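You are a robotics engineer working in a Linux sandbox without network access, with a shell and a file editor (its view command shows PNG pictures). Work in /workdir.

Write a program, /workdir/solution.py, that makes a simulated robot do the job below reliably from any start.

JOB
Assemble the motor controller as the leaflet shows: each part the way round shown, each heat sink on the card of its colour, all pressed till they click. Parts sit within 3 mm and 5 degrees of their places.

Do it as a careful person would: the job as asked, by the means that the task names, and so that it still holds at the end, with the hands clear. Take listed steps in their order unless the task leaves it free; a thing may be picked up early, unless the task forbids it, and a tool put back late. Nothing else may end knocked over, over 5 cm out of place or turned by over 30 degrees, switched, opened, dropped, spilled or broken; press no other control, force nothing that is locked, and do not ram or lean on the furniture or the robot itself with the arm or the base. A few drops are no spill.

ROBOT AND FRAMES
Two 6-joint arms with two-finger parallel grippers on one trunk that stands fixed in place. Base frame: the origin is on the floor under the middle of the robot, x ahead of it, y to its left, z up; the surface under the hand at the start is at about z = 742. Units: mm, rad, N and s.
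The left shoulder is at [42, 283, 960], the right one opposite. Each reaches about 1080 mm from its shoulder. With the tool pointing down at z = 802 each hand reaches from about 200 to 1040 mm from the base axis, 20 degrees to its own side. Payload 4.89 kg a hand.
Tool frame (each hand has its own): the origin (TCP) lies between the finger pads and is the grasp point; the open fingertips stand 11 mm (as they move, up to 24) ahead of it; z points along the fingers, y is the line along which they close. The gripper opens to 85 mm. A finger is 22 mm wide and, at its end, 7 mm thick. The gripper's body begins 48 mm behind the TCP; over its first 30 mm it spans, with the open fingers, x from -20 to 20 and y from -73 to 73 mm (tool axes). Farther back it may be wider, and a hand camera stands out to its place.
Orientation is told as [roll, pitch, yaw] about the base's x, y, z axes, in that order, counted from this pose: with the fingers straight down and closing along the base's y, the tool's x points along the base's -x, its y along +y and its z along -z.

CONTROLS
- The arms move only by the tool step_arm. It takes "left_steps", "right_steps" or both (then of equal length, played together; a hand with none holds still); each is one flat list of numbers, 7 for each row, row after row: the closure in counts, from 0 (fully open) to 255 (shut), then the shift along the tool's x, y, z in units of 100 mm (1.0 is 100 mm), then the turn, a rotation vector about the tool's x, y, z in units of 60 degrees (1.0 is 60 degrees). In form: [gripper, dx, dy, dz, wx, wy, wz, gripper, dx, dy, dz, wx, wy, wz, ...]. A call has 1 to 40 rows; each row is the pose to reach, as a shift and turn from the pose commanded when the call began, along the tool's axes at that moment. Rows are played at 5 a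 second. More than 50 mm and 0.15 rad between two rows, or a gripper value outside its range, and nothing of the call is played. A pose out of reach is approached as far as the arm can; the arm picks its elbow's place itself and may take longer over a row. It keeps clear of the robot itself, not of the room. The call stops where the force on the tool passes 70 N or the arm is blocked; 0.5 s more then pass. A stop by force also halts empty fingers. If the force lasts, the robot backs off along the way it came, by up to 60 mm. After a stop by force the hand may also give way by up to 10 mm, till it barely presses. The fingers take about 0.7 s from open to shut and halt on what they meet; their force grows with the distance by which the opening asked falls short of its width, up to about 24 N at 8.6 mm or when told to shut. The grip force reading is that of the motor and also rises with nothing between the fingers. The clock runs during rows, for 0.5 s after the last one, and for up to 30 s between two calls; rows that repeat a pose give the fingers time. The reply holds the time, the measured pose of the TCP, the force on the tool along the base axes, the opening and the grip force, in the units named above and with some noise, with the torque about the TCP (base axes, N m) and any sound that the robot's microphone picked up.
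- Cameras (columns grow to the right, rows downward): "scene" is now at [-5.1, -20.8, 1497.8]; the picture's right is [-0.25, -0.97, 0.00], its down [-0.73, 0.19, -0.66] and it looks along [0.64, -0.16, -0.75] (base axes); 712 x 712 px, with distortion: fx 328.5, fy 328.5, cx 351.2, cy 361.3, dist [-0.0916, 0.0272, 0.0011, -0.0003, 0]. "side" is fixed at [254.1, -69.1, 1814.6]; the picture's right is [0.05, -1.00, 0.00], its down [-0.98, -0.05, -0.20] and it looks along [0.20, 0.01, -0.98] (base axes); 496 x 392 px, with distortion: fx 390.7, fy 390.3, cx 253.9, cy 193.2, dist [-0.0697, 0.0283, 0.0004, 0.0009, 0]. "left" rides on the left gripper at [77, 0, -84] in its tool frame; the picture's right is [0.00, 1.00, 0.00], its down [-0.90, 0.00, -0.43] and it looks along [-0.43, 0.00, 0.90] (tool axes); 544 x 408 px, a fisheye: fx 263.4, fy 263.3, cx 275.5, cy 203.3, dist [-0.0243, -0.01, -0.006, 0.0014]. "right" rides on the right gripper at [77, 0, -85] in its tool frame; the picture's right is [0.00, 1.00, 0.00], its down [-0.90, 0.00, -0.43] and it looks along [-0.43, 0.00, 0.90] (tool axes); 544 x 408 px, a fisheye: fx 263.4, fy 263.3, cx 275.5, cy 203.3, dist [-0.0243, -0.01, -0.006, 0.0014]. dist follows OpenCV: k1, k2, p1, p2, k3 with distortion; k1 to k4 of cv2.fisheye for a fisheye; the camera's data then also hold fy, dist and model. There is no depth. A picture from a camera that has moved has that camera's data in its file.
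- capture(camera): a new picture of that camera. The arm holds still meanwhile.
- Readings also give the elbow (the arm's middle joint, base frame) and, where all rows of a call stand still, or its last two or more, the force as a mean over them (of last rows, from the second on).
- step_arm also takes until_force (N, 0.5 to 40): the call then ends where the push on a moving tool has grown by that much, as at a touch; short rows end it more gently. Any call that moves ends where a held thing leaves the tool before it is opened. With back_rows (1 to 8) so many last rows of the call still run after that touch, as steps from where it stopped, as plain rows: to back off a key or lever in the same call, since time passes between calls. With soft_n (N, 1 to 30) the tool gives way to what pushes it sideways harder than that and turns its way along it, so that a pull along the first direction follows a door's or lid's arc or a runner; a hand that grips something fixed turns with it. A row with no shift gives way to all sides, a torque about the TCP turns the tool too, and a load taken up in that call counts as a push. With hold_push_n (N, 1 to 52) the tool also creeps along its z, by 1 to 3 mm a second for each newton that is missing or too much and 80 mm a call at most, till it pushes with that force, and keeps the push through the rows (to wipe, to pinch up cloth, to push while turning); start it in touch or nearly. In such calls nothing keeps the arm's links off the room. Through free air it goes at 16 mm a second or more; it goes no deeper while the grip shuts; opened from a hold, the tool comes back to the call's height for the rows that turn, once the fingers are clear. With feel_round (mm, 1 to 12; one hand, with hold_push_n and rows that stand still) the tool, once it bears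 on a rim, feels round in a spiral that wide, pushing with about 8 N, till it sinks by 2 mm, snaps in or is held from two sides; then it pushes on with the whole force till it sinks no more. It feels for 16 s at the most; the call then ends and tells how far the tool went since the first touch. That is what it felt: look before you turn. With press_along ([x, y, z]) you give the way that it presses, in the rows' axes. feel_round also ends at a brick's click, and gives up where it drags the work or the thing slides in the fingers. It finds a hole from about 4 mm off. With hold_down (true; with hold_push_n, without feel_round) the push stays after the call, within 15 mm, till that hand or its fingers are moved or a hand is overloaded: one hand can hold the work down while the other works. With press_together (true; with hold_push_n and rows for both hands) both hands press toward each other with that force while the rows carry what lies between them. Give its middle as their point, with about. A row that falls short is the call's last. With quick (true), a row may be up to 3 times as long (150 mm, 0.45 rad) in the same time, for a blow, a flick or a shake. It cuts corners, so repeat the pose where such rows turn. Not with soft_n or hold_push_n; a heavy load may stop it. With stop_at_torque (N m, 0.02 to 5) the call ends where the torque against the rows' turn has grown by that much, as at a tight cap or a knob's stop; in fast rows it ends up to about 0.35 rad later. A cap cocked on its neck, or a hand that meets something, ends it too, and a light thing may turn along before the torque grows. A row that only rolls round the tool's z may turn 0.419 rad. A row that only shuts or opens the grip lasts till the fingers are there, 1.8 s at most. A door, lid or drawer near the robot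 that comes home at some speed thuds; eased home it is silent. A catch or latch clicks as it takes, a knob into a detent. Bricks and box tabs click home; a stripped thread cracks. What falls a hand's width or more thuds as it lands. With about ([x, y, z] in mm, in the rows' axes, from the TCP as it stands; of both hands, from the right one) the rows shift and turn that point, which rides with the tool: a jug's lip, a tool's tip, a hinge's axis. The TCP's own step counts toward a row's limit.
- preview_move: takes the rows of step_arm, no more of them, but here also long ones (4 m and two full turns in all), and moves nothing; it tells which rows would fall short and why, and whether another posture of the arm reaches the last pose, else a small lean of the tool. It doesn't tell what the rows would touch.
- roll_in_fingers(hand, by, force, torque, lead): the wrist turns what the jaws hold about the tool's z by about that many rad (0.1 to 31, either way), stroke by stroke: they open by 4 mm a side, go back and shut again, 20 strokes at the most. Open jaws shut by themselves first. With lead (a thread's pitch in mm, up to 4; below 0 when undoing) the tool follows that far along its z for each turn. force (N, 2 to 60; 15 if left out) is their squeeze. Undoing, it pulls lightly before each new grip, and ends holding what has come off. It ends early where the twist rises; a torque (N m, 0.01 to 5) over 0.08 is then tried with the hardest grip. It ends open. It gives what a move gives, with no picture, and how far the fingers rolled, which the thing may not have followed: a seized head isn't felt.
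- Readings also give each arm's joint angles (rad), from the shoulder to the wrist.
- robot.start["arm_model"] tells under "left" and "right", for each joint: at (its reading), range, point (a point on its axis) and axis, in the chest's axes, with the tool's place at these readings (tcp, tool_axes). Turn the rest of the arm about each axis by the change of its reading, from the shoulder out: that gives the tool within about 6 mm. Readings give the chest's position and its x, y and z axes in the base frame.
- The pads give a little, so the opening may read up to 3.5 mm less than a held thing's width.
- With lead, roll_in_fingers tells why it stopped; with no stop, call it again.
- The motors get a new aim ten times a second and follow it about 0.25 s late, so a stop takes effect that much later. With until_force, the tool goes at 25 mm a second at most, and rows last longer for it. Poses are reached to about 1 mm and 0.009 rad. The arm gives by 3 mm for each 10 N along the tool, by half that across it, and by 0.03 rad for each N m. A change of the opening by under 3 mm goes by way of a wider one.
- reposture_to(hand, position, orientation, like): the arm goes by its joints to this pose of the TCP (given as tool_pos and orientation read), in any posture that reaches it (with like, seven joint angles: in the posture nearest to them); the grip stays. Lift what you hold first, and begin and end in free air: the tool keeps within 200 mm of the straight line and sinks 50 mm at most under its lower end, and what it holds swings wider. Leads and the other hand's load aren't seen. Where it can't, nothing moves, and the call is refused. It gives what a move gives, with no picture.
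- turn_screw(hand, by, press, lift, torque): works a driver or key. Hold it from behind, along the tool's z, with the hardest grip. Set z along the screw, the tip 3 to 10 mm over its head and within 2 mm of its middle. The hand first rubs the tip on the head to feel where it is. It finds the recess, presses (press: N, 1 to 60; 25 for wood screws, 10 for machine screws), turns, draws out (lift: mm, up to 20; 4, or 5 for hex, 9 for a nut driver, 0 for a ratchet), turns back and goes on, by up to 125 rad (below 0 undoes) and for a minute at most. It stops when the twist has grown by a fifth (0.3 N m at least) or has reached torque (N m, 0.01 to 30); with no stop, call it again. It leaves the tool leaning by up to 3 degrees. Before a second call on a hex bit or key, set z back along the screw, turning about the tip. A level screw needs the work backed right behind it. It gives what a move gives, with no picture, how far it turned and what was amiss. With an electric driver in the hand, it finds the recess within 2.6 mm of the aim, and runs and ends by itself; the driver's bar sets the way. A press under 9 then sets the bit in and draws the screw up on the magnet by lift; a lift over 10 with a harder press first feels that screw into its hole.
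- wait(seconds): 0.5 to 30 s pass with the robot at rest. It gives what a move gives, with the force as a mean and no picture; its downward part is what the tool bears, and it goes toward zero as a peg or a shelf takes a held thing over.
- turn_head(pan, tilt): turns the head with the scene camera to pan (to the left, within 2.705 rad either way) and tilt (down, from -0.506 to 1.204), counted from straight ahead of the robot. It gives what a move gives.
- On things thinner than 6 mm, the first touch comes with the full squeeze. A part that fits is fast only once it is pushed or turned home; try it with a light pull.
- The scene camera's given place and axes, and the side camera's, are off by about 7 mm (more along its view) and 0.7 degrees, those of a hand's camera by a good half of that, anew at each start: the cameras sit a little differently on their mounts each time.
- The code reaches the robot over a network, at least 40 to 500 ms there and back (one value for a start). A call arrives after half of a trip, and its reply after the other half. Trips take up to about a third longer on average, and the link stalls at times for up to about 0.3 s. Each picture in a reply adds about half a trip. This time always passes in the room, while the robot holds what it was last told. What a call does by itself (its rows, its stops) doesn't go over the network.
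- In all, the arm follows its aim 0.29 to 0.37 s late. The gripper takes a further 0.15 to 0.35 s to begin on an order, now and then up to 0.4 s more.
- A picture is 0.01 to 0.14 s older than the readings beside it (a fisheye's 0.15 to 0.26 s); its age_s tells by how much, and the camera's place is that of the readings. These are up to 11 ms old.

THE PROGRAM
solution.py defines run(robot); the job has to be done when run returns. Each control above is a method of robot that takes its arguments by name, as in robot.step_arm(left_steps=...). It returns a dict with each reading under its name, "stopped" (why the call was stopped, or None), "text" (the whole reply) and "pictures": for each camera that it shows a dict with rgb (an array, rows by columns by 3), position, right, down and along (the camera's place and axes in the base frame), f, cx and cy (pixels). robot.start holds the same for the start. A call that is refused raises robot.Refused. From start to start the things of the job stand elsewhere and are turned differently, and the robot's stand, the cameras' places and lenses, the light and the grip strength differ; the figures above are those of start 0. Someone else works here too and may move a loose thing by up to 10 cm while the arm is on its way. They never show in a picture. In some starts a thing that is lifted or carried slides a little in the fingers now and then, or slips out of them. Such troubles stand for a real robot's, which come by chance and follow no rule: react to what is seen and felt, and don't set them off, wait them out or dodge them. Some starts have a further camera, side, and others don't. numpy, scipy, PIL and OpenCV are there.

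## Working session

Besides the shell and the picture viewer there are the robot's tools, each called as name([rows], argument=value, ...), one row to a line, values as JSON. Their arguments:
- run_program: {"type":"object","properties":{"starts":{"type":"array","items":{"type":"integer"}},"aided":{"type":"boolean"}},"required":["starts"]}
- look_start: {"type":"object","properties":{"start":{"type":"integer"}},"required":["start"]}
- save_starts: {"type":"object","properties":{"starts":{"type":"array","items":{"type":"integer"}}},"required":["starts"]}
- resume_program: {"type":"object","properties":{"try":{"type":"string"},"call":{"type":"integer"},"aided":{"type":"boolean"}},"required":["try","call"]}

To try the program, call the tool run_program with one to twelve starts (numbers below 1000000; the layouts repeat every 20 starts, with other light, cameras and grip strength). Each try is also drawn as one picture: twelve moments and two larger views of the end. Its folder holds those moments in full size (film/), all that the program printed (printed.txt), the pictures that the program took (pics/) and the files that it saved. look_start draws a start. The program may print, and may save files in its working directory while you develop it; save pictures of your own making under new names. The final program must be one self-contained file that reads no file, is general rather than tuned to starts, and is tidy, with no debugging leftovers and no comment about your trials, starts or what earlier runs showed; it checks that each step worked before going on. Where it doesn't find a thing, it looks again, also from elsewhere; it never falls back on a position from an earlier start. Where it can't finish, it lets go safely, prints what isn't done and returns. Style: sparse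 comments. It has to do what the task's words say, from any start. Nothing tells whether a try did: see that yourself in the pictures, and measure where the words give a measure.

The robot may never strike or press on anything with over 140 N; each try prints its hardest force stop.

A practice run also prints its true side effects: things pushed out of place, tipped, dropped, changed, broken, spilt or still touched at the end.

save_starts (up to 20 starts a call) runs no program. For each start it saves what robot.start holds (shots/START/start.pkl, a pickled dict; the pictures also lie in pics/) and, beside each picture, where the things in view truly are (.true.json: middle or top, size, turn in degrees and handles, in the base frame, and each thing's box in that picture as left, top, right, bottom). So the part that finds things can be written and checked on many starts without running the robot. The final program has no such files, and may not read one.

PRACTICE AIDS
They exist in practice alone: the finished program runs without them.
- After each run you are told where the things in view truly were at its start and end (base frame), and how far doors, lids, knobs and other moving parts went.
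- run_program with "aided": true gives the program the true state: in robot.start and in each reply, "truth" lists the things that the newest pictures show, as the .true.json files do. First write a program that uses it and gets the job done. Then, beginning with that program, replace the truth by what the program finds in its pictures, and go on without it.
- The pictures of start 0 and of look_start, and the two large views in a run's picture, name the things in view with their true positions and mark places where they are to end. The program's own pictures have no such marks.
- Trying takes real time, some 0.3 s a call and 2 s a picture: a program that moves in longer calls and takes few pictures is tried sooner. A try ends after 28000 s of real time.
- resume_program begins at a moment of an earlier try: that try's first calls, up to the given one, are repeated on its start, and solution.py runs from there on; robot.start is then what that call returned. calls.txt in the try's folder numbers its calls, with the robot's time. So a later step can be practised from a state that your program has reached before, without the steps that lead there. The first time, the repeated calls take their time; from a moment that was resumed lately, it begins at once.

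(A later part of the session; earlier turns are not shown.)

View /workdir/v.png

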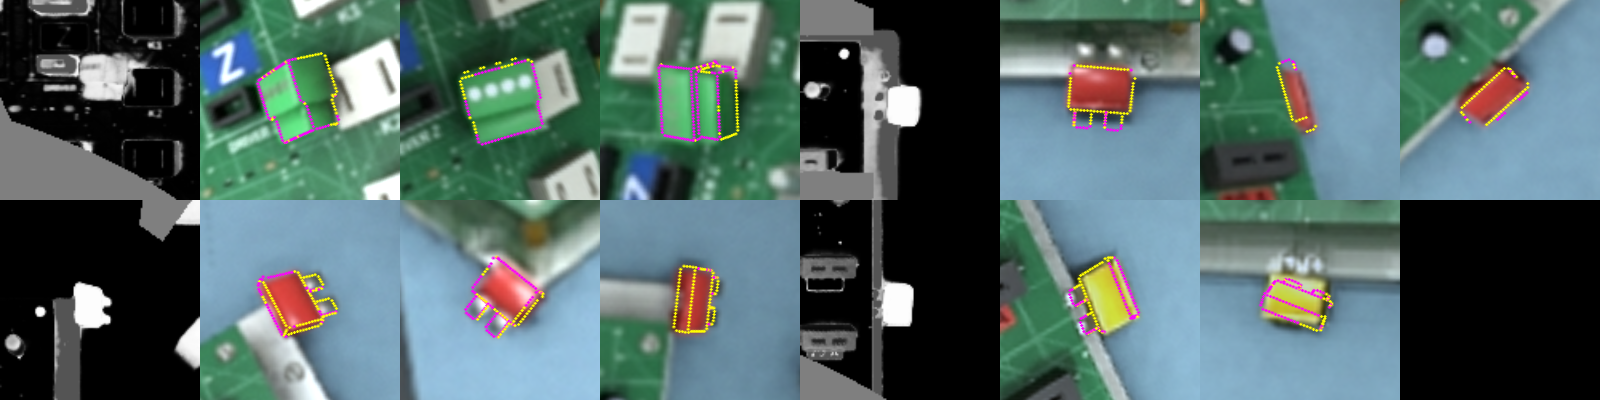

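```bash
cd /workdir && wc -l src/*.py devlog.py dv.py && cat src/a_geom.py src/b_models.py
```

```text
  282 src/a_geom.py
  187 src/b_models.py
  227 src/c_see.py
  126 src/d_arm.py
  146 src/e_bench.py
   90 src/e_stray.py
  124 src/f_plan.py
  349 src/g_job.py
   61 devlog.py
   56 dv.py
 1648 total
import functools

import cv2
import numpy as np
from scipy.spatial import ConvexHull
from scipy.spatial.transform import Rotation

UP = np.array([0.0, 0.0, 1.0])
TOOL_DOWN = np.diag([-1.0, 1.0, -1.0])
PAINTS = {
    "table": (128, 168, 192), "dark": (42, 45, 48), "white": (225, 228, 225), "steel": (180, 188, 188),
    "mirror": (160, 195, 215), "print": (165, 172, 178), "gold": (190, 165, 90), "red": (165, 38, 36),
    "purple": (92, 48, 140), "blue": (33, 68, 145), "green": (70, 180, 95), "orange": (230, 128, 48),
    "yellow": (222, 196, 45), "teal": (28, 138, 142), "board": (50, 125, 75), "pink": (240, 160, 190),
}
PAINT = {name: i for i, name in enumerate(PAINTS)}
COLOURS = np.array(list(PAINTS.values()), np.float32)


def frame(turn=np.eye(3), place=(0, 0, 0)):
    T = np.eye(4)
    T[:3, :3] = turn
    T[:3, 3] = place
    return T


def shift(x=0.0, y=0.0, z=0.0):
    return frame(place=(x, y, z))


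def spin(axis, degrees):
    return frame(Rotation.from_euler(axis, degrees, degrees=True).as_matrix())


def twist(x):
    return frame(Rotation.from_rotvec(x[3:6]).as_matrix(), x[:3])


def inv(T):
    return frame(T[:3, :3].T, -T[:3, :3].T @ T[:3, 3])


def apply(T, points):
    return np.asarray(points, float) @ T[:3, :3].T + T[:3, 3]


def unit(v):
    return v / (np.linalg.norm(v, axis=-1, keepdims=True) + 1e-12)


def rotvec(T):
    return Rotation.from_matrix(T[:3, :3]).as_rotvec()


def angle(T):
    return np.degrees(np.linalg.norm(rotvec(T)))


def heading(T):
    return np.degrees(np.arctan2(T[1, 0], T[0, 0]))


def wrap(degrees):
    return (degrees + 180) % 360 - 180


def tool(place, yaw=0.0, pitch=0.0):
    return shift(*place) @ spin("z", yaw) @ spin("y", pitch) @ frame(TOOL_DOWN)


class Picture:
    """A camera picture with its lens model and its pose in the base frame."""

    def __init__(self, data, pose=None):
        self.rgb = np.asarray(data["rgb"], np.float32)
        self.focal = np.array([data["f"], data.get("fy", data["f"])])
        self.centre = np.array([data["cx"], data["cy"]])
        self.dist = np.append(np.asarray(data.get("dist", []), float), np.zeros(5))[:5]
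        self.fisheye = data.get("model") == "fisheye"
        axes = np.array([data["right"], data["down"], data["along"]], float).T
        self.pose = frame(Rotation.from_matrix(axes).as_matrix(), data["position"]) if pose is None else pose
        self.blinds, self.backdrops = [], []

    @property
    def eye(self):
        return self.pose[:3, 3]

    def lens(self, q):
        k = self.dist
        if self.fisheye:
            r = np.hypot(q[..., 0], q[..., 1]) + 1e-9
            a = np.arctan2(r, q[..., 2])
            s = a * a
            xy = q[..., :2] * (a * (1 + s * (k[0] + s * (k[1] + s * (k[2] + s * k[3])))) / r)[..., None]
        else:
            xy = np.clip(q[..., :2] / np.maximum(q[..., 2:], 1e-3), -2, 2)
            s = (xy ** 2).sum(-1)
            xy = xy * (1 + s * (k[0] + s * (k[1] + s * k[4])))[..., None]
        return xy * self.focal + self.centre

    def project(self, points):
        return self.lens(apply(inv(self.pose), points))

    def inside(self, uv, margin=3):
        h, w = self.rgb.shape[:2]
        ok = (uv[..., 0] > margin) & (uv[..., 0] < w - margin) & (uv[..., 1] > margin) & (uv[..., 1] < h - margin)
        if self.fisheye:
            ok &= np.linalg.norm(uv - self.centre, axis=-1) < 0.97 * self.focal[0]
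        return ok

    def sees(self, points, against_table=False):
        """Which points lie in the picture and are not hidden; if asked, with no backdrop behind them either."""
        flat = np.reshape(points, (-1, 3))
        ok = self.inside(self.project(flat))
        for things, limit in ((self.blinds, 1), (self.backdrops, 1e3 if against_table else 1)):
            for shape, pose in things:
                back = inv(pose)
                eye = apply(back, self.eye)
                ok[ok] = shape.cast(eye, apply(back, flat[ok]) - eye)[0] > limit
        return ok.reshape(np.shape(points)[:-1])

    def sample(self, uv):
        uv = uv.astype(np.float32)
        return cv2.remap(self.rgb, uv[..., 0], uv[..., 1], cv2.INTER_CUBIC, borderMode=cv2.BORDER_REPLICATE)


def box(size, z, paint, at=(0, 0), bevel=0.0, drum=False, sharp=True):
    """A block (or an upright drum) of a shape; z is its foot and top."""
    return ((*at, (z[0] + z[1]) / 2), (size[0] / 2, size[1] / 2, (z[1] - z[0]) / 2), PAINT[paint], bevel, drum, sharp)


class Shape:
    """A solid made of blocks and drums, with points along its edges."""

    def __init__(self, pieces, spacing=1.5):
        self.pieces = pieces
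        self.mid, self.half, self.paint, self.bevel, self.drum, self.sharp = map(np.array, zip(*pieces))
        self.low, self.high = (self.mid - self.half).min(0), (self.mid + self.half).max(0)
        self.centre, self.size = (self.low + self.high) / 2, self.high - self.low
        self.radius = np.linalg.norm(self.size) / 2
        signs = np.array([[x, y, z] for x in (-1, 1) for y in (-1, 1) for z in (-1, 1)])
        self.corners = (self.mid[:, None] + self.half[:, None] * signs).reshape(-1, 3)
        rows = [row for i in np.flatnonzero(self.sharp) for row in self._edges(i, spacing)]
        if rows:
            self.point, self.along, self.face1, self.face2, self.owner, self.crease = map(np.array, zip(*rows))

    def _edges(self, i, spacing):
        mid, half, eye = self.mid[i], self.half[i], np.eye(3)

        def stations(h):
            n = int((2 * h - 1.0) / spacing + 0.6)
            return (np.arange(n) - (n - 1) / 2) * spacing

        if self.drum[i]:
            n = max(8, int(2 * np.pi * half[0] / spacing))
            for a in np.arange(n) * 2 * np.pi / n:
                out, before, after = (np.array([np.cos(b), np.sin(b), 0]) for b in (a, a - np.pi / n, a + np.pi / n))
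                for s in (-1, 1):
                    yield mid + out * half[0] + s * UP * half[2], np.cross(UP, out), out, s * UP, i, True
                for t in stations(half[2]):
                    yield mid + out * half[0] + t * UP, UP, before, after, i, False
            return
        for a, b, c in ((0, 1, 2), (1, 2, 0), (2, 0, 1)):
            for sb in (-1, 1):
                for sc in (-1, 1) if half[2] > 0.1 or a == 1 else (1,) if a == 0 else ():
                    if half[2] <= 0.1 and a == 1 and sb < 0:
                        continue
                    for t in stations(half[a]):
                        place = mid + eye[a] * t + eye[b] * half[b] * sb + eye[c] * half[c] * sc
                        yield place, eye[a], eye[b] * sb, eye[c] * sc, i, True

    def cast(self, eye, rays):
        """First hit of each ray: its length in rays (inf for none), the piece and the face's axis."""
        rays = np.where(np.abs(rays) < 1e-6, 1e-6, rays).astype(np.float32)
        step = 1 / rays.T
        best = np.full(len(rays), np.inf, np.float32)
        piece = np.full(len(rays), -1)
        axis = np.zeros(len(rays), int)
        for i, (mid, half) in enumerate(zip((self.mid - eye).astype(np.float32), self.half.astype(np.float32))):
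            middle, spread = mid[:, None] * step, half[:, None] * np.abs(step)
            if self.drum[i]:
                flat = (rays[:, :2] ** 2).sum(1)
                middle[:2] = rays[:, :2] @ mid[:2] / flat
                room = half[0] ** 2 - (rays[:, 0] * mid[1] - rays[:, 1] * mid[0]) ** 2 / flat
                spread[:2] = np.sign(room) * np.sqrt(np.abs(room) / flat)
            enter = middle - spread
            near = enter.max(0)
            hit = np.flatnonzero((near < (middle + spread).min(0)) & (near < best) & (near > 0))
            best[hit], piece[hit], axis[hit] = near[hit], i, enter[:, hit].argmax(0)
        return best, piece, axis

    def shade(self, piece, axis, pose, ground):
        light = 0.58 + 0.42 * np.abs(pose[2, :3])
        return np.where((piece >= 0)[:, None], COLOURS[self.paint[piece]] * light[axis][:, None], ground)

    def outline(self, picture, pose, ground=None):
        """The edge points that the picture should show, their directions and the colour step across them."""
        eye = apply(inv(pose), picture.eye)
        sight = unit(self.point - eye)
        front1, front2 = (sight * self.face1).sum(1) < 0, (sight * self.face2).sum(1) < 0
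        keep = np.flatnonzero((front1 != front2) | (front1 & self.crease))
        point, along, sight, rim = self.point[keep], self.along[keep], sight[keep], (front1 != front2)[keep]
        out = self.face1[keep] + self.face2[keep]
        across = unit(np.cross(sight, along))
        flip = np.where((across * out).sum(1) < 0, -1, 1)[:, None]
        across, along = across * flip, along * flip
        point = point + self.bevel[self.owner[keep]][:, None] * (np.where(rim[:, None], across, unit(out)) - out)
        gap = 0.3 + 0.4 * self.bevel[self.owner[keep]][:, None]
        reach = np.linalg.norm(point - eye, axis=1)
        (t1, piece1, axis1), (t2, piece2, axis2) = (self.cast(eye, point + s * gap * across - eye) for s in (-1, 1))
        back = np.full(3, np.nan) if ground is None else ground
        step = self.shade(piece2, axis2, pose, back) - self.shade(piece1, axis1, pose, back)
        ok = (piece1 == self.owner[keep]) & ((1 - np.minimum(t1, t2)) * reach < 2.5)
        ok &= ~(np.abs(step).max(1) < 12) & (np.abs((sight * along).sum(1)) < 0.9)
        ok &= picture.sees(apply(pose, point))
        return point[ok], along[ok], across[ok], step[ok]


def find_edges(picture, shape, pose, reach, ground=None):
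    """Search across each edge of the shape; gives model points, picture points, normals and weights."""
    point, along, across, step = shape.outline(picture, pose, ground)
    if len(point) < 4:
        return point, np.zeros((len(point), 2)), np.zeros((len(point), 2)), np.zeros(len(point))
    uv = picture.project(apply(pose, point))
    tangent = unit(picture.project(apply(pose, point + 0.1 * along)) - uv)
    normal = tangent[:, ::-1] * [1, -1]
    normal *= np.sign(((picture.project(apply(pose, point + 0.1 * across)) - uv) * normal).sum(1))[:, None]
    offsets = np.arange(-2 * reach - 4, 2 * reach + 5) / 2
    line = uv[:, None] + offsets[:, None] * normal[:, None]
    profile = sum(picture.sample(line + t * tangent[:, None]) for t in (-1, 0, 1)) / 3
    slope = (profile[:, 3:-1] - profile[:, 1:-3]) / 2 + (profile[:, 4:] - profile[:, :-4]) / 4
    contrast = np.linalg.norm(slope, axis=2)
    known = np.nan_to_num(np.linalg.norm(step, axis=1)) > 70
    agree = (slope * unit(np.nan_to_num(step))[:, None]).sum(2) / (contrast + 1e-6)
    contrast = contrast * np.where(known[:, None], np.clip(0.5 + agree, 0.05, 1), 1)
    left, middle, right = contrast[:, :-2], contrast[:, 1:-1], contrast[:, 2:]
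    offsets = offsets[3:-3]
    merit = np.where((middle >= left) & (middle > right), np.sqrt(middle), 0) * np.exp(-(offsets / (1.3 * reach)) ** 2)
    pick = np.arange(len(point)), merit.argmax(1)
    left, middle, right = left[pick], middle[pick], right[pick]
    found = offsets[pick[1]] + 0.25 * np.clip((right - left) / (2 * middle - left - right + 1e-6), -1, 1)
    weight = np.where(merit[pick] > 0, np.clip((middle - 4) / 25, 0, 1), 0)
    return point, uv + found[:, None] * normal, normal, weight


def solve(misfit, x, sigma, scale, rounds=4):
    """Robust Gauss-Newton; misfit gives residuals and weights, sigma is the prior spread about zero."""
    x, sigma = np.array(x, float), np.asarray(sigma, float)
    steps = np.minimum(sigma, 1) * 1e-3
    for _ in range(rounds):
        r, weight = misfit(x)
        J = np.stack([(misfit(x + d)[0] - r) / h for d, h in zip(np.diag(steps), steps)], 1)
        weight = weight / (1 + (r / scale) ** 2) ** 2
        x -= np.linalg.solve(J.T @ (J * weight[:, None]) + np.diag(sigma ** -2.0), J.T @ (weight * r) + x / sigma ** 2)
    return x


def edge_gaps(picture, pose, edges):
    point, uv, normal, _ = edges
    return ((picture.project(apply(pose, point)) - uv) * normal).sum(1)


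def refine(pictures, shape, pose, sigma, axes=np.eye(4), reaches=(4, 3, 2, 1.5), ground=None, start=None):
    """Fit a shape's pose to edges. It may shift and turn about its middle, along the given axes, by about sigma."""
    pivot = frame(axes[:3, :3], apply(pose, shape.centre))
    local = inv(pivot) @ pose
    x = np.zeros(6) if start is None else np.array(start, float)
    sigma = np.maximum(sigma, 1e-4)

    def placed(x):
        return pivot @ twist(x) @ local

    def misfit(x):
        return np.concatenate([edge_gaps(p, placed(x), e) for p, e in zip(pictures, edges)]), weight

    for reach in reaches:
        edges = [find_edges(p, shape, placed(x), reach, ground) for p in pictures]
        weight = np.concatenate([e[3] for e in edges])
        if weight.sum() < 4:
            return placed(x), 0.0
        x = solve(misfit, x, sigma, 0.6 * reach, 3)
    return placed(x), float(np.mean(np.minimum(2 * weight, 1) * (np.abs(misfit(x)[0]) < 0.8)))


TABLE_Z = 742.0
BOARD_HEIGHT = 21.6
CARD_COLOURS = ("red", "purple", "blue")


def mark(size, z, paint, at):
    return box(size, (z, z + 0.1), paint, at, sharp=False)


def board_shape():
    pieces = [box((240, 150), (-1.6, 0), "board"), box((18.3, 13.3), (0, 9), "orange", (76, 58))]
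    for u, paint in zip((-90, -42, 6), CARD_COLOURS):
        pieces += [box((24.3, 13.3), (0, 9), "green", (u, 58)), box((24.2, 13.8), (0, 0.1), paint, (u, 11.8)),
                   box((24.9, 8.9), (0, 8.5), "dark", (u, 28)), box((16.9, 8.9), (0, 8.5), "dark", (u, -4))]
    pieces += [box((24.3, 18.3), (0, 9), "white", (54, v)) for v in (20, -16, -52)]
    for v, paint in ((20, "red"), (-12, "yellow")):
        pieces += [box((24, 9), (0, 9), "dark", (98, v)), box((16.3, 6.8), (0, 0.1), paint, (98, v - 8.4))]
    pieces += [box((42, 3.9), (0, 8.5), "dark", (-88, -49 + s * 7.62)) for s in (-1, 1)]
    pieces += [box((13.9, 4.9), (0, 8.5), "dark", (-34, -38.5)), box((23.9, 4.9), (0, 8.5), "dark", (-34, -59.5))]
    for at in ((12, -50), (98, -48)):
        pieces += [box((12.2, 12.2), (0, 6.9), "steel", at), box((6, 6), (6.9, 17), "steel", at, drum=True, sharp=False)]
    pieces += [box((8, 8), (0, 12), "dark", at, drum=True, sharp=False) for at in ((37, 59), (51, 59), (104, 51))]
    return Shape(pieces, 2.5)


def terminal(paint, width, poles, pitch):
    holes = [box((3, 4), (21, 21.1), "dark", ((i - (poles - 1) / 2) * pitch, 0)) for i in range(poles)]
    return [box((width, 13), (8, 21), paint, bevel=0.8), box((width - 2, 9), (0, 8), paint, bevel=0.3), *holes]


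def card(paint):
    pieces = [box((34, 44), (8.5, 10.1), paint), box((33, 17), (10.1, 13), "dark", (0, 1), bevel=0.3),
              box((21, 5), (0, 8.5), "dark", (0, 16)), box((13, 5), (0, 8.5), "dark", (0, -16)),
              box((7.4, 7.4), (10.1, 13.5), "yellow", (8, -17), bevel=0.4), mark((3.5, 3.5), 13.5, "white", (8, -17)),
              mark((19, 5.5), 13, "print", (0, 1)), mark((30, 2), 10.1, "white", (0, -10.3)),
              mark((4, 6), 10.1, "white", (-11, -17))]
    for u in (-9, 9):
        pieces += [box((6, 6), (10.1, 15.9), "dark", (u, 17.8), drum=True),
                   box((4.6, 4.6), (15.9, 16), "steel", (u, 17.8), drum=True)]
    return pieces


def heat_sink(paint):
    return [box((30, 20), (3, 5.2), paint), *(box((30, 1.3), (0, 3), paint, (0, s * 9.35)) for s in (-1, 1)),
            *(box((1.2, 20), (5.2, 16), paint, ((i - 3.5) * 4.11, 0)) for i in range(8))]


def relay():
    return [box((22, 16), (8, 28), "dark", bevel=1), *(box((1.1, 10), (0, 8), "gold", (u, 0)) for u in (-7, 7)),
            mark((16.5, 3.4), 28, "print", (0, 2.5)), mark((10, 3.4), 28, "print", (0, -2.7))]


def fuse(paint):
    return [box((18.5, 3.8), (6.4, 17.3), paint, bevel=0.4), box((19, 5), (17.3, 19), paint, bevel=0.3),
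            *(box((5, 0.7), (0, 6.4), "steel", (u, 0)) for u in (-4.7, 4.7))]


def processor():
    pieces = [box((45, 18), (8.5, 10.1), "teal"), box((8.7, 7.8), (10.1, 14), "steel", (-19.1, 0), bevel=0.6),
              box((3.2, 5.2), (10.1, 11.8), "white", (14.2, 0)),
              box((8, 8), (10.1, 11), "dark", (2, 0), drum=True, sharp=False)]
    for v in (-7.62, 7.62):
        pieces += [box((38.4, 2.5), (6, 8.5), "dark", (0, v)), box((37, 0.7), (0, 6), "gold", (0, v), sharp=False)]
    return pieces


def display():
    return [box((28, 28), (8.5, 9.9), "white"), box((26.5, 19.3), (9.9, 12), "dark", (0, -2)),
            box((12, 2.2), (9.9, 10.8), "orange", (0, -12.7)),
            box((10, 2.4), (0, 8.5), "dark", (0, 10.5)), box((20, 2.4), (0, 8.5), "dark", (0, -10.5))]


def knob():
    return [box((18, 18), (0.2, 15.8), "mirror", drum=True), box((18, 18), (15.8, 16), "steel", drum=True),
            box((18, 18), (0, 0.2), "steel", drum=True), box((6, 6), (-0.1, 0), "dark", drum=True)]


class Kind:
    """A sort of part. Its first piece is what the pads hold, unless hold gives other heights."""

    def __init__(self, name, pieces, paint, turns, axes=(0, 1), hold=None, depth=8.0):
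        self.name, self.paint, self.turns, self.axes, self.depth = name, paint, turns, axes, depth
        self.shape = Shape(pieces, 1.0)
        self.hold_low, self.hold_high = self.shape.mid[0] - self.shape.half[0], self.shape.mid[0] + self.shape.half[0]
        if hold:
            self.hold_low[2], self.hold_high[2] = hold
        self.round = bool(self.shape.drum[0])
        self.block = Shape([box(self.shape.size, (0, self.shape.high[2]), paint, self.shape.centre[:2], sharp=False)])
        self.top = (self.shape.mid + self.shape.half)[(np.abs(self.shape.mid) < self.shape.half + 6)[:, :2].all(1), 2].max()
        self.rests, self.skin = self._rests(), self._skin()

    def _skin(self):
        """Points spread evenly over its outside, from its middle, with their normals and paints."""
        shape, skin = self.shape, []
        cell = np.sqrt((shape.size * np.roll(shape.size, 1)).sum() / 200)
        steps = [(np.arange(n) + 0.5 - n / 2) * size / n for size in shape.size for n in [int(size / cell + 1)]]
        for normal in np.vstack([np.eye(3), -np.eye(3)]):
            targets = np.stack(np.meshgrid(*(s if n == 0 else [0] for s, n in zip(steps, normal))), -1).reshape(-1, 3)
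            rays = targets - 500 * normal
            far, piece, _ = shape.cast(shape.centre + 500 * normal, rays)
            skin += [(500 * normal + t * ray, normal, shape.paint[i]) for t, ray, i in zip(far, rays, piece) if i >= 0]
        points, normals, paints = zip(*skin)
        return np.float32(points), np.float32(normals), np.array(paints)

    def _rests(self):
        """The ways in which it can lie on the table, each with its middle over the origin; upright first."""
        shape = self.shape
        volume = shape.half.prod(1)
        weight_centre = volume @ shape.mid / volume.sum()
        hull = ConvexHull(shape.corners)
        rests = []
        for plane in sorted(hull.equations, key=lambda e: e[2]):
            down = plane[:3]
            on = shape.corners[np.abs(shape.corners @ down + plane[3]) < 0.25]
            turn = frame(Rotation.align_vectors([-UP], [down])[0].as_matrix())
            foot = apply(turn, on - weight_centre)[:, :2].astype(np.float32)
            twins = [apply(spin("z", a), down) for a in self.turns]
            if any(r[2, :3] @ d < -0.99 for r in rests for d in twins):
                continue
            if cv2.pointPolygonTest(cv2.convexHull(foot), (0, 0), True) > 0.7:
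                middle = apply(turn, shape.centre)
                rests.append(shift(-middle[0], -middle[1], -plane[3]) @ turn)
        return rests


HALF_TURNS, ALL_TURNS = (0, 180), tuple(range(0, 360, 30))
BOARD = board_shape()
BASE = Shape([box((241, 151), (-2, -0.1), "board", sharp=False),
              box((262, 168), (-BOARD_HEIGHT, 6 - BOARD_HEIGHT), "steel", sharp=False)])
KINDS = {kind.name: kind for kind in [
    Kind("green terminal", terminal("green", 22, 4, 5), "green", HALF_TURNS),
    Kind("orange terminal", terminal("orange", 16, 2, 7), "orange", HALF_TURNS),
    *(Kind(c + " card", card(c), c, (0,)) for c in CARD_COLOURS),
    *(Kind(c + " heat sink", heat_sink(c), c, HALF_TURNS, hold=(3, 16), depth=3.0) for c in CARD_COLOURS),
    Kind("relay", relay(), "dark", (0,)),
    *(Kind(c + " fuse", fuse(c), c, HALF_TURNS, hold=(6.4, 19), depth=6.4) for c in ("red", "yellow")),
    Kind("display", display(), "dark", (0,)),
    Kind("processor", processor(), "teal", (0,), axes=(1, 0), depth=6.0),
    Kind("knob", knob(), "steel", ALL_TURNS, axes=(1,), depth=10.0),
]}

# The leaflet's steps in order: each part and where its foot ends up in the board's frame.
STEPS = [
    *(("green terminal", (u, 58, 1)) for u in (-90, -42, 6)), ("orange terminal", (76, 58, 1)),
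    *((c + " card", (u, 12, 0.5)) for c, u in zip(CARD_COLOURS, (-90, -42, 6))),
    *((c + " heat sink", (u, 13, 10.5)) for c, u in zip(CARD_COLOURS, (-90, -42, 6))),
    *(("relay", (54, v, 1)) for v in (20, -16, -52)),
    ("red fuse", (98, 20, 2.6)), ("yellow fuse", (98, -12, 2.6)),
    ("display", (-34, -49, 0.5)), ("processor", (-88, -49, 2.5)),
    ("knob", (12, -50, 7)), ("knob", (98, -48, 7)),
]


def fingertip(width):
    """How far the fingertips stand ahead of the TCP."""
    return float(np.interp(width, (0, 18.4, 32.4, 45.5, 64.9, 85.1), (24.2, 24.3, 23.3, 21.7, 17.7, 10.9)))


def gripper_shape(width):
    """What the gripper hides from its own camera, in the tool frame."""
    tip, half = fingertip(width), width / 2
    pieces = [box((50, 110), (-130, -44), "dark", sharp=False)]
    for s in (-1, 1):
        pieces += [box((23, 8.2), (tip - 38, tip + 0.3), "dark", (0, s * (half + 3.7)), sharp=False),
                   box((17, 7), (tip - 38, tip - 5), "dark", (0, s * (half + 10.5)), sharp=False),
                   box((40, 34), (-60, tip - 35), "dark", (0, s * (half + 16)), sharp=False),
                   box((34, 40), (-100, tip - 46), "dark", (0, s * (half + 36)), sharp=False)]
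    return Shape(pieces)


@functools.lru_cache(16)
def gripper_points(width, play):
    """Points and radii that enclose the gripper while each finger moves out by play, in the tool frame."""
    tip, half = fingertip(width), width / 2
    pad = [(x, s) for x, s in ((0, 0), (3, 0), (6, 0), (8.5, 0.7), (10.3, 2.5), *((11, s) for s in range(5, 40, 4)))]
    finger = [(x, half + y, tip - s, 0) for x, s in pad for y in (0.5, 4 + play / 2, 7.5 + play)]
    finger += [(x, half + play + np.interp(s, (5.5, 10, 48), (8.5, 12.5, 33)), tip - s, 0)
               for x in (0, 4, 7.5) for s in (5.5, 8, 10, 13, 17, 21, 26, 31, 37)]
    finger += [(x, y, z, 5) for z, span in ((tip - 44, half + play + 27), (-42, half + play + 36), (-58, 62), (-78, 66))
               for x in (0, 15) for y in np.linspace(span, half if z > -50 else 0, 4)]
    points = {(sx * x, sy * y, z, r) for x, y, z, r in finger for sx in (-1, 1) for sy in (-1, 1)}
    points |= {(32 * np.cos(a), 32 * np.sin(a), z, 8) for a in np.arange(12) * np.pi / 6 for z in (-84, -105, -130)}
    points |= {(80, 0, -90, 25), (55, 0, -100, 20)}
    points = np.array(sorted(points))
    return points[:, :3], points[:, 3]
```

```bash
cd /workdir && cat src/c_see.py src/d_arm.py
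```

```text
FAMILIES = (("table",), ("dark", "steel"), ("red",), ("orange", "yellow"), ("green", "teal"), ("blue",), ("purple",))


def chroma(rgb):
    rgb = np.log(np.maximum(rgb, 0) + 10)
    return np.stack([rgb[..., 0] - rgb[..., 1], rgb[..., 2] - rgb[..., 1]], -1)


def family(rgb):
    """Sort colours into FAMILIES by their hue."""
    index, paints = zip(*((i, PAINT[name]) for i, names in enumerate(FAMILIES[2:], 2) for name in names))
    tint = chroma(rgb)
    found = np.take(index, (tint @ unit(chroma(COLOURS[list(paints)])).T).argmax(-1))
    found[np.linalg.norm(tint - 0.4 * chroma(COLOURS[0]), axis=-1) < 0.27] = 1
    return found * ((np.linalg.norm(tint - chroma(COLOURS[0]), axis=-1) > 0.115) | (rgb[..., 1] < 65))


def balance(picture):
    """Scale the colours so that the table has its usual one."""
    rgb = picture.rgb[::4, ::4].reshape(-1, 3)
    rgb = rgb[(rgb.min(1) > 45) & (rgb.max(1) < 250)]
    hue = np.log(rgb[:, [0, 2]] / rgb[:, 1:2])
    middle = np.log(COLOURS[0, [0, 2]] / COLOURS[0, 1])
    for width in (0.2, 0.12, 0.07):
        near = np.linalg.norm(hue - middle, axis=1) < width
        if near.sum() < 200:
            return picture
        middle = np.median(hue[near], 0)
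    green = np.clip(np.percentile(rgb[near, 1], 60), 120, 215)
    picture.rgb = picture.rgb * (COLOURS[0] / (green * np.exp([middle[0], 0, middle[1]]))).astype(np.float32)
    return picture


class Patch:
    """A square view of a picture, aimed at a point, in which shapes can be tried against the bare table."""

    def __init__(self, picture, middle, radius, reach, cells=26):
        self.eye, self.middle = picture.eye, np.array(middle, float)
        sight = unit(self.middle - self.eye)
        right = unit(np.cross(picture.pose[:3, 1], sight))
        pixel = np.linalg.norm(self.middle - self.eye) / picture.focal[0]
        self.cell = max(0.9 * pixel, radius / cells)
        self.pad = int(reach / self.cell) + 1
        n = int((radius + 5) / self.cell) + 2 + self.pad
        steps = np.arange(-n, n + 1) * self.cell
        self.points = self.middle + steps[:, None, None] * np.cross(sight, right) + steps[None, :, None] * right
        self.inner = np.s_[self.pad:-self.pad, self.pad:-self.pad]
        self.seen, self.plain = picture.sees(self.points), picture.sees(self.points, True)
        rgb = picture.sample(picture.project(self.points))
        self.bare = self.plain & (family(rgb) == 0)
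        self.ground = np.median(rgb[self.bare], 0) if self.bare.sum() > 30 else COLOURS[0]
        self.blur = np.hypot(0.9 * pixel / self.cell, 0.8)
        self.deshadow = np.eye(3) - 0.6 * np.outer(unit(self.ground), unit(self.ground))
        self.gap = self.filtered((rgb - self.ground) * self.seen[..., None], 0.8)

    def filtered(self, image, blur):
        return cv2.GaussianBlur(np.float32(image @ self.deshadow), (0, 0), blur)

    def draw(self, shape, pose, points):
        """How the shape should differ from the table, how light and glare would change that, and its mask."""
        back = inv(pose)
        _, piece, axis = shape.cast(apply(back, self.eye), (points - self.eye).reshape(-1, 3) @ back[:3, :3].T)
        inside = (piece >= 0)[:, None]
        colour = shape.shade(piece, axis, pose, 0)
        level = inside * np.abs(pose[2, axis])[:, None] * np.ones(3)
        layers = colour - inside * self.ground, 0.3 * colour, 50 * level
        return [self.filtered(layer.reshape(points.shape), self.blur) for layer in layers], inside.reshape(points.shape[:2])

    @staticmethod
    def explained(match, gram):
        """The squared difference that the layers explain, given their products with the picture and each other."""
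        rest = match[..., 1:] - gram[0, 1:]
        stiff = gram[1:, 1:] + 0.01 * gram[0, 0] * np.eye(2)
        x = np.clip(rest @ np.linalg.inv(stiff + 1e-3), (-1.3, -0.1), (1.6, 3))
        return 2 * match[..., 0] - gram[0, 0] + (2 * x * rest - (x @ stiff) * x).sum(-1)

    def slide(self, shape, pose, crisp=False):
        """The shape's best score over all level shifts, and the shifted pose; crisp leaves out soft shadows."""
        gap, *layers = self.gap, *self.draw(shape, pose, self.points[self.inner])[0]
        if crisp:
            gap, *layers = (image - cv2.GaussianBlur(image, (0, 0), 3) for image in (gap, *layers))
        flat, gap = np.reshape(layers, (3, -1)), gap * self.plain[..., None]
        score = self.explained(np.stack([cv2.matchTemplate(gap, t, cv2.TM_CCORR) for t in layers], -1), flat @ flat.T)
        row, column = np.unravel_index(score.argmax(), score.shape)
        half = (len(self.points) - len(score)) // 2
        ray = self.points[row + half, column + half] - self.eye
        moved = self.eye + ray * (self.middle[2] - self.eye[2]) / ray[2] - self.middle
        return score.max() * self.cell ** 2, shift(*moved) @ pose

    def judge(self, shape, pose):
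        """The shape's score, how well it accounts for all that is in and round it, and the share of it seen."""
        layers, inside = self.draw(shape, pose, self.points)
        away = cv2.distanceTransform(np.uint8(~inside), cv2.DIST_L2, 3)
        near = (away < 2 + 3 / self.cell) & self.plain
        ring = near & (away > 2)
        used = (near | (inside & self.seen)) & ~(ring & self.bare)
        flat, gap = np.array([t[used].ravel() for t in layers]), self.gap[used].ravel()
        score = self.explained(flat @ gap, flat @ flat.T)
        fit = score / (gap @ gap + 1) - 0.4 * max(0.85 - self.bare[ring].sum() / (ring.sum() + 1), 0)
        return score * self.cell ** 2, fit, self.seen[inside].sum() / (inside.sum() + 1)


class Sighting:
    """A part as one picture shows it."""

    def __init__(self, kind, pose, picture, patch, edges=0.5):
        self.kind, self.pose, self.eye, self.patch, self.edges = kind, pose, picture.eye, patch, edges
        self.middle = apply(pose, kind.shape.centre)
        self.score, self.fit, self.share = patch.judge(kind.shape, pose)
        self.distance = np.linalg.norm(self.middle - picture.eye)

    @property
    def lies_as_usual(self):
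        return self.pose[2, :3] @ self.kind.rests[0][2, :3] > 0.95

    @property
    def certain(self):
        """Whether it was seen well enough to be gripped; round things of the same colour fail by their edges."""
        plain = self.kind.paint in ("dark", "steel", "orange", "yellow")
        return self.distance < 235 and self.fit > 0.6 and self.edges > (0.45 if plain else 0.25)

    def overlaps(self, other):
        return np.linalg.norm(self.middle - other.middle) < 0.55 * (self.kind.shape.radius + other.kind.shape.radius)

    def sharpened(self, picture):
        """The same part, fitted to the picture's edges; it may also be half a turn round."""
        shape, trials = self.kind.shape, []
        for turn in (0,) if 180 in self.kind.turns and self.pose[2, 2] > 0.99 else (0, 180):
            pose = shift(*self.middle) @ spin("z", turn) @ shift(*-self.middle) @ self.pose
            sigma = (2, 2, 0.1, 0.003, 0.003, 0.1)
            pose, edges = refine([picture], shape, pose, sigma, reaches=(3, 2, 1.5), ground=self.patch.ground)
            trials.append(Sighting(self.kind, pose, picture, self.patch, edges))
        return max(trials, key=lambda s: s.score)

    def seen_again(self, picture, reach):
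        patch = Patch(picture, self.middle, self.kind.shape.radius, reach)
        return Sighting(self.kind, patch.slide(self.kind.shape, self.pose)[1], picture, patch)


def on_level(picture, point, z):
    ray = point - picture.eye
    return picture.eye + ray * (z - picture.eye[2]) / ray[2]


def try_rest(picture, kind, rest, near, floor, step=15):
    """Search turns and shifts of a part that lies in one way near a point."""
    shape = kind.shape
    middle = on_level(picture, near, floor + apply(rest, shape.centre)[2])
    patch = Patch(picture, middle, shape.radius, 8 + 0.4 * shape.radius)
    span = 360 // len(kind.turns) if abs(rest[2, 2]) > 0.99 else 360
    crisp = kind.paint == "dark" and np.linalg.norm(middle - picture.eye) < 260

    def at(yaw):
        return (*patch.slide(shape, shift(middle[0], middle[1], floor) @ spin("z", yaw) @ rest, crisp), yaw)

    trials = sorted((at(yaw) for yaw in range(0, span, step)), key=lambda t: -t[0])
    trials += [at(t[2] + d * step / 3) for t in trials[:2] for d in (-1, 1)]
    return Sighting(kind, max(trials, key=lambda t: t[0])[1], picture, patch)


def level_grid(low, high, z, cell):
    x, y = np.meshgrid(np.arange(low[0], high[0], cell), np.arange(low[1], high[1], cell), indexing="ij")
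    return np.stack([x, y, np.full_like(x, z)], -1)


def spot_board(picture, table):
    """The board's rough pose in a picture, or None."""
    grid = level_grid((100, -900), (1200, 900), table + BOARD_HEIGHT, 6.0)
    green = (family(picture.sample(picture.project(grid))) == family(COLOURS)[PAINT["board"]]) & picture.sees(grid)
    heat = cv2.blur(np.float32(green), (25, 25))
    if heat.max() < 0.3:
        return None
    middle = grid.reshape(-1, 3)[heat.argmax()]
    patch = Patch(picture, middle, BOARD.radius, 70, 40)
    trials = [(*patch.slide(BOARD, shift(*middle) @ spin("z", yaw)), yaw) for yaw in range(0, 360, 10)]
    _, pose, yaw = max(trials, key=lambda t: t[0])
    patch = Patch(picture, pose[:3, 3], BOARD.radius, 20, 60)
    trials = [patch.slide(BOARD, shift(*pose[:3, 3]) @ spin("z", yaw + d)) for d in np.arange(-7.5, 8, 1.5)]
    pose = max(trials, key=lambda t: t[0])[1]
    return pose if patch.judge(BOARD, pose)[1] > 0.5 else None


def spot_blobs(picture, grid):
    """Coloured spots amid bare table: a point of the level grid, the kinds it could be, and if it stands alone."""
    rgb = picture.sample(picture.project(grid))
    colour, sight = family(rgb), grid - picture.eye
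    seen = picture.sees(grid, True) & (np.linalg.norm(sight[..., :2], axis=2) < 1.25 * -sight[..., 2])
    bare, known = (cv2.blur(np.float32(mask), (41, 41)) for mask in (seen & (colour == 0), seen))
    masks = [((colour == 1) & (rgb[..., 1] < 90), ("dark",)), *((colour == i, FAMILIES[i]) for i in range(1, len(FAMILIES)))]
    for mask, paints in masks:
        heat = cv2.GaussianBlur(np.float32(seen & mask), (0, 0), 2.7) * (bare > 0.45 * known)
        _, labels, stats, _ = cv2.connectedComponentsWithStats(np.uint8(heat > 0.25))
        peaks = (heat > 0.3) & (heat == cv2.dilate(heat, np.ones((15, 15), np.uint8)))
        for near, label in zip(grid[peaks], labels[peaks]):
            yield near, [kind for kind in KINDS.values() if kind.paint in paints], stats[label, 2:4].max() < 36


def calibrate(pictures, board, mount, board_sigma):
    """Fit the board's pose and the camera's place on the hand to pictures of the board; also gives the fit's quality."""
    def placed(x):
        for picture in pictures:
            picture.pose = picture.tool @ mount @ twist(x[6:])
        return board @ twist(x[:6])

    def misfit(x):
        pose = placed(x)
        return np.concatenate([edge_gaps(p, pose, e) for p, e in zip(pictures, edges)]), weight

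    x, sigma = np.zeros(12), np.array([*board_sigma, 5, 5, 5, 0.01, 0.01, 0.01])
    edges = []
    for picture in pictures:
        patch = Patch(picture, board[:3, 3], BOARD.radius, 25, 60)
        own = max((patch.slide(BOARD, board @ spin("z", d)) for d in (-2, 0, 2)), key=lambda t: t[0])[1]
        own = refine([picture], BOARD, own, (5, 5, 8, 0.02, 0.02, 0.03), reaches=(6, 5, 4, 3, 2), ground=COLOURS[0])[0]
        edges.append(find_edges(picture, BOARD, own, 2, COLOURS[0]))
    weight = 0.3 * np.concatenate([e[3] for e in edges])
    for scale in (20, 5, 2):
        x = solve(misfit, x, sigma, scale, 2)
    for reach in (3, 2, 1.5):
        pose = placed(x)
        edges = [find_edges(p, BOARD, pose, reach, COLOURS[0]) for p in pictures]
        weight = 0.3 * np.concatenate([e[3] for e in edges])
        x = solve(misfit, x, sigma, 0.4 * reach, 3)
    quality = weight @ (np.abs(misfit(x)[0]) < 0.6) / (weight.sum() + 1)
    return placed(x), mount @ twist(x[6:]), quality


CAMERA_MOUNT = shift(77, 0, -85) @ spin("y", -25.5) @ spin("z", 90)
OPEN = 85.1


class Trouble(Exception):
    """A step did not go as planned; the caller looks again and tries anew."""


class Arm:
    """One arm: its readings, the pose last commanded, its kinematics and its camera."""

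    def __init__(self, robot, side, sounds):
        self.robot, self.side, self.sounds = robot, side, sounds
        self.read(robot.start)
        self.aim, self.opening = self.pose, self.width
        self.mount, self.calibrated, self.parked = CAMERA_MOUNT, False, False
        self.first_view = robot.start["pictures"][side], self.pose, self.width
        model = robot.start["arm_model"][side]
        joint, across = np.array(model["point"], float), np.array(model["axis"][1], float)
        self.base = joint[0] + robot.start["chest position"]
        self.offset = (joint - joint[0]) @ across
        flat = joint - self.offset[:, None] * across
        self.upper, self.fore = np.linalg.norm(flat[3] - flat[1]), np.linalg.norm(flat[4] - flat[3])
        self.link = abs((joint[6] - joint[5]) @ np.array(model["axis"][5], float))
        self.hand = abs((np.array(model["tcp"]) - joint[5]) @ np.array(model["axis"][6], float))
        self.roll_limit = np.degrees(model["range"][6][1])

    def read(self, reply):
        turn = Rotation.from_euler("xyz", reply[self.side + "_orientation"]).as_matrix()
        self.pose = frame(turn @ TOOL_DOWN, reply[self.side + "_tool_pos"])
        self.width = reply[self.side + "_width"]
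        self.force = np.array(reply[self.side + "_wrist_force"], float)
        self.stopped = reply.get("stopped")
        self.heard = str(reply.get("heard", ""))
        if self.heard:
            self.sounds.append(self.heard)

    def posture(self, poses):
        """For tool poses: the room left to the arm's limits, its yaw free of wraps, and points along its links."""
        z, x = poses[:, :3, 2], poses[:, :3, 0]
        wrist = poses[:, :3, 3] - self.hand * z
        rel = wrist - self.base
        radius = np.hypot(rel[:, 0], rel[:, 1])
        pan = np.arctan2(rel[:, 1], rel[:, 0]) - np.arcsin(np.clip(self.offset[5] / radius, -1, 1))
        ahead = np.stack([np.cos(pan), np.sin(pan), 0 * pan], 1)
        across = np.cross(UP, ahead)
        link = unit(np.cross(z, across))
        inner = wrist - self.link * link
        outer = inner - (self.offset[5] - self.offset[4]) * across
        far, high = ((outer - self.base) * ahead).sum(1), outer[:, 2] - self.base[2]
        span = np.hypot(far, high)
        bend = np.clip((self.upper ** 2 + span ** 2 - self.fore ** 2) / (2 * self.upper * span), -1, 1)
        rise = np.arctan2(high, far) + np.arccos(bend)
        elbow = self.base + self.upper * (np.cos(rise)[:, None] * ahead + np.sin(rise)[:, None] * UP)
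        roll = np.degrees(np.arctan2((np.cross(x, link) * z).sum(1), -(x * link).sum(1)))
        room = np.min([self.upper + self.fore - 15 - span, span - 170, far - 60, 3 * (self.roll_limit - 5 - np.abs(roll)),
                       600 * (0.9 - np.abs((z * across).sum(1)))], 0)
        cap = outer - np.sign(self.offset[5]) * 20 * across
        links = [wrist + 100 * z, wrist + 50 * z, wrist, wrist - 20 * z, inner, inner - 20 * link, cap,
                 *(outer + t * (elbow - outer) for t in (0, 0.15, 0.3, 0.5, 0.75, 1))]
        return room, np.degrees(pan) - roll, np.stack(links, 1)

    def path(self, start, end, step=45.0):
        """Poses from start to end; the hand rolls the way that its last joint allows."""
        ends = []
        for pose, near in zip((start, end), self.posture(np.array([start, end]))[1]):
            lean = Rotation.align_vectors([pose[:3, 2]], [-UP])[0]
            yaw = heading(frame(lean.inv().as_matrix() @ pose[:3, :3] @ TOOL_DOWN))
            ends.append(np.concatenate([pose[:3, 3], lean.as_rotvec(), [np.radians(near + wrap(yaw - near))]]))
        change = ends[1] - ends[0]
        turn = np.hypot(np.linalg.norm(change[3:6]), change[6]) * (1.2 if np.abs(change[3:6]).max() > 0.1 else 1)
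        n = int(max(np.linalg.norm(change[:3]) / step, turn / 0.143)) + 1
        rows = ends[0] + change * np.arange(1, n + 1)[:, None] / n
        return [twist(row) @ spin("z", np.degrees(row[6])) @ frame(TOOL_DOWN) for row in rows]

    def play(self, poses, opening=None, **options):
        """Play poses as rows, in as many calls as it takes; gives False if the arm was stopped."""
        if opening is not None:
            self.opening = opening
        closure = float(np.clip(3 * (OPEN - self.opening), 0, 255))
        heard, self.parked = "", False
        for first in range(0, len(poses), 40):
            rows = []
            for pose in poses[first:first + 40]:
                step = inv(self.aim) @ pose
                rows += [closure, *map(float, step[:3, 3] / 100), *map(float, rotvec(step) / np.radians(60))]
            try:
                self.read(self.robot.step_arm(**{self.side + "_steps": rows}, **options))
            except self.robot.Refused as why:
                raise Trouble(f"move refused: {why}")
            heard = self.heard = heard + self.heard
            drifted = np.linalg.norm(self.pose[:3, 3] - pose[:3, 3]) > 4
            self.aim = self.pose if self.stopped or drifted or "hold_push_n" in options else pose
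            if self.stopped:
                return False
        return True

    def move(self, *stops, opening=None, settle=2, step=45.0, **options):
        poses = [self.aim]
        for stop in stops:
            poses += self.path(poses[-1], stop, step)
        return self.play(poses[1:] + poses[-1:] * settle, opening, **options)

    def reach(self, pose):
        """Go to a pose close by, and take out what the readings show to be left of the way."""
        for _ in range(3):
            self.aim = self.pose
            if not self.move(pose):
                raise Trouble(f"stopped on the way: {self.stopped}")
            if np.abs(self.pose[:3, 3] - pose[:3, 3]).max() < 0.55 and angle(inv(self.pose) @ pose) < 0.6:
                break

    def grip(self, opening):
        self.play([self.aim] * 3, opening)

    def view(self, data, pose, width):
        picture = Picture(data, pose @ self.mount)
        picture.tool, picture.blinds = pose, [(gripper_shape(width), pose)]
        return picture

    def picture(self):
        reply = self.robot.capture(camera=self.side)
        self.sounds.append(str(reply.get("heard", "")))
        return balance(self.view(reply["pictures"][self.side], self.pose, self.width))
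```

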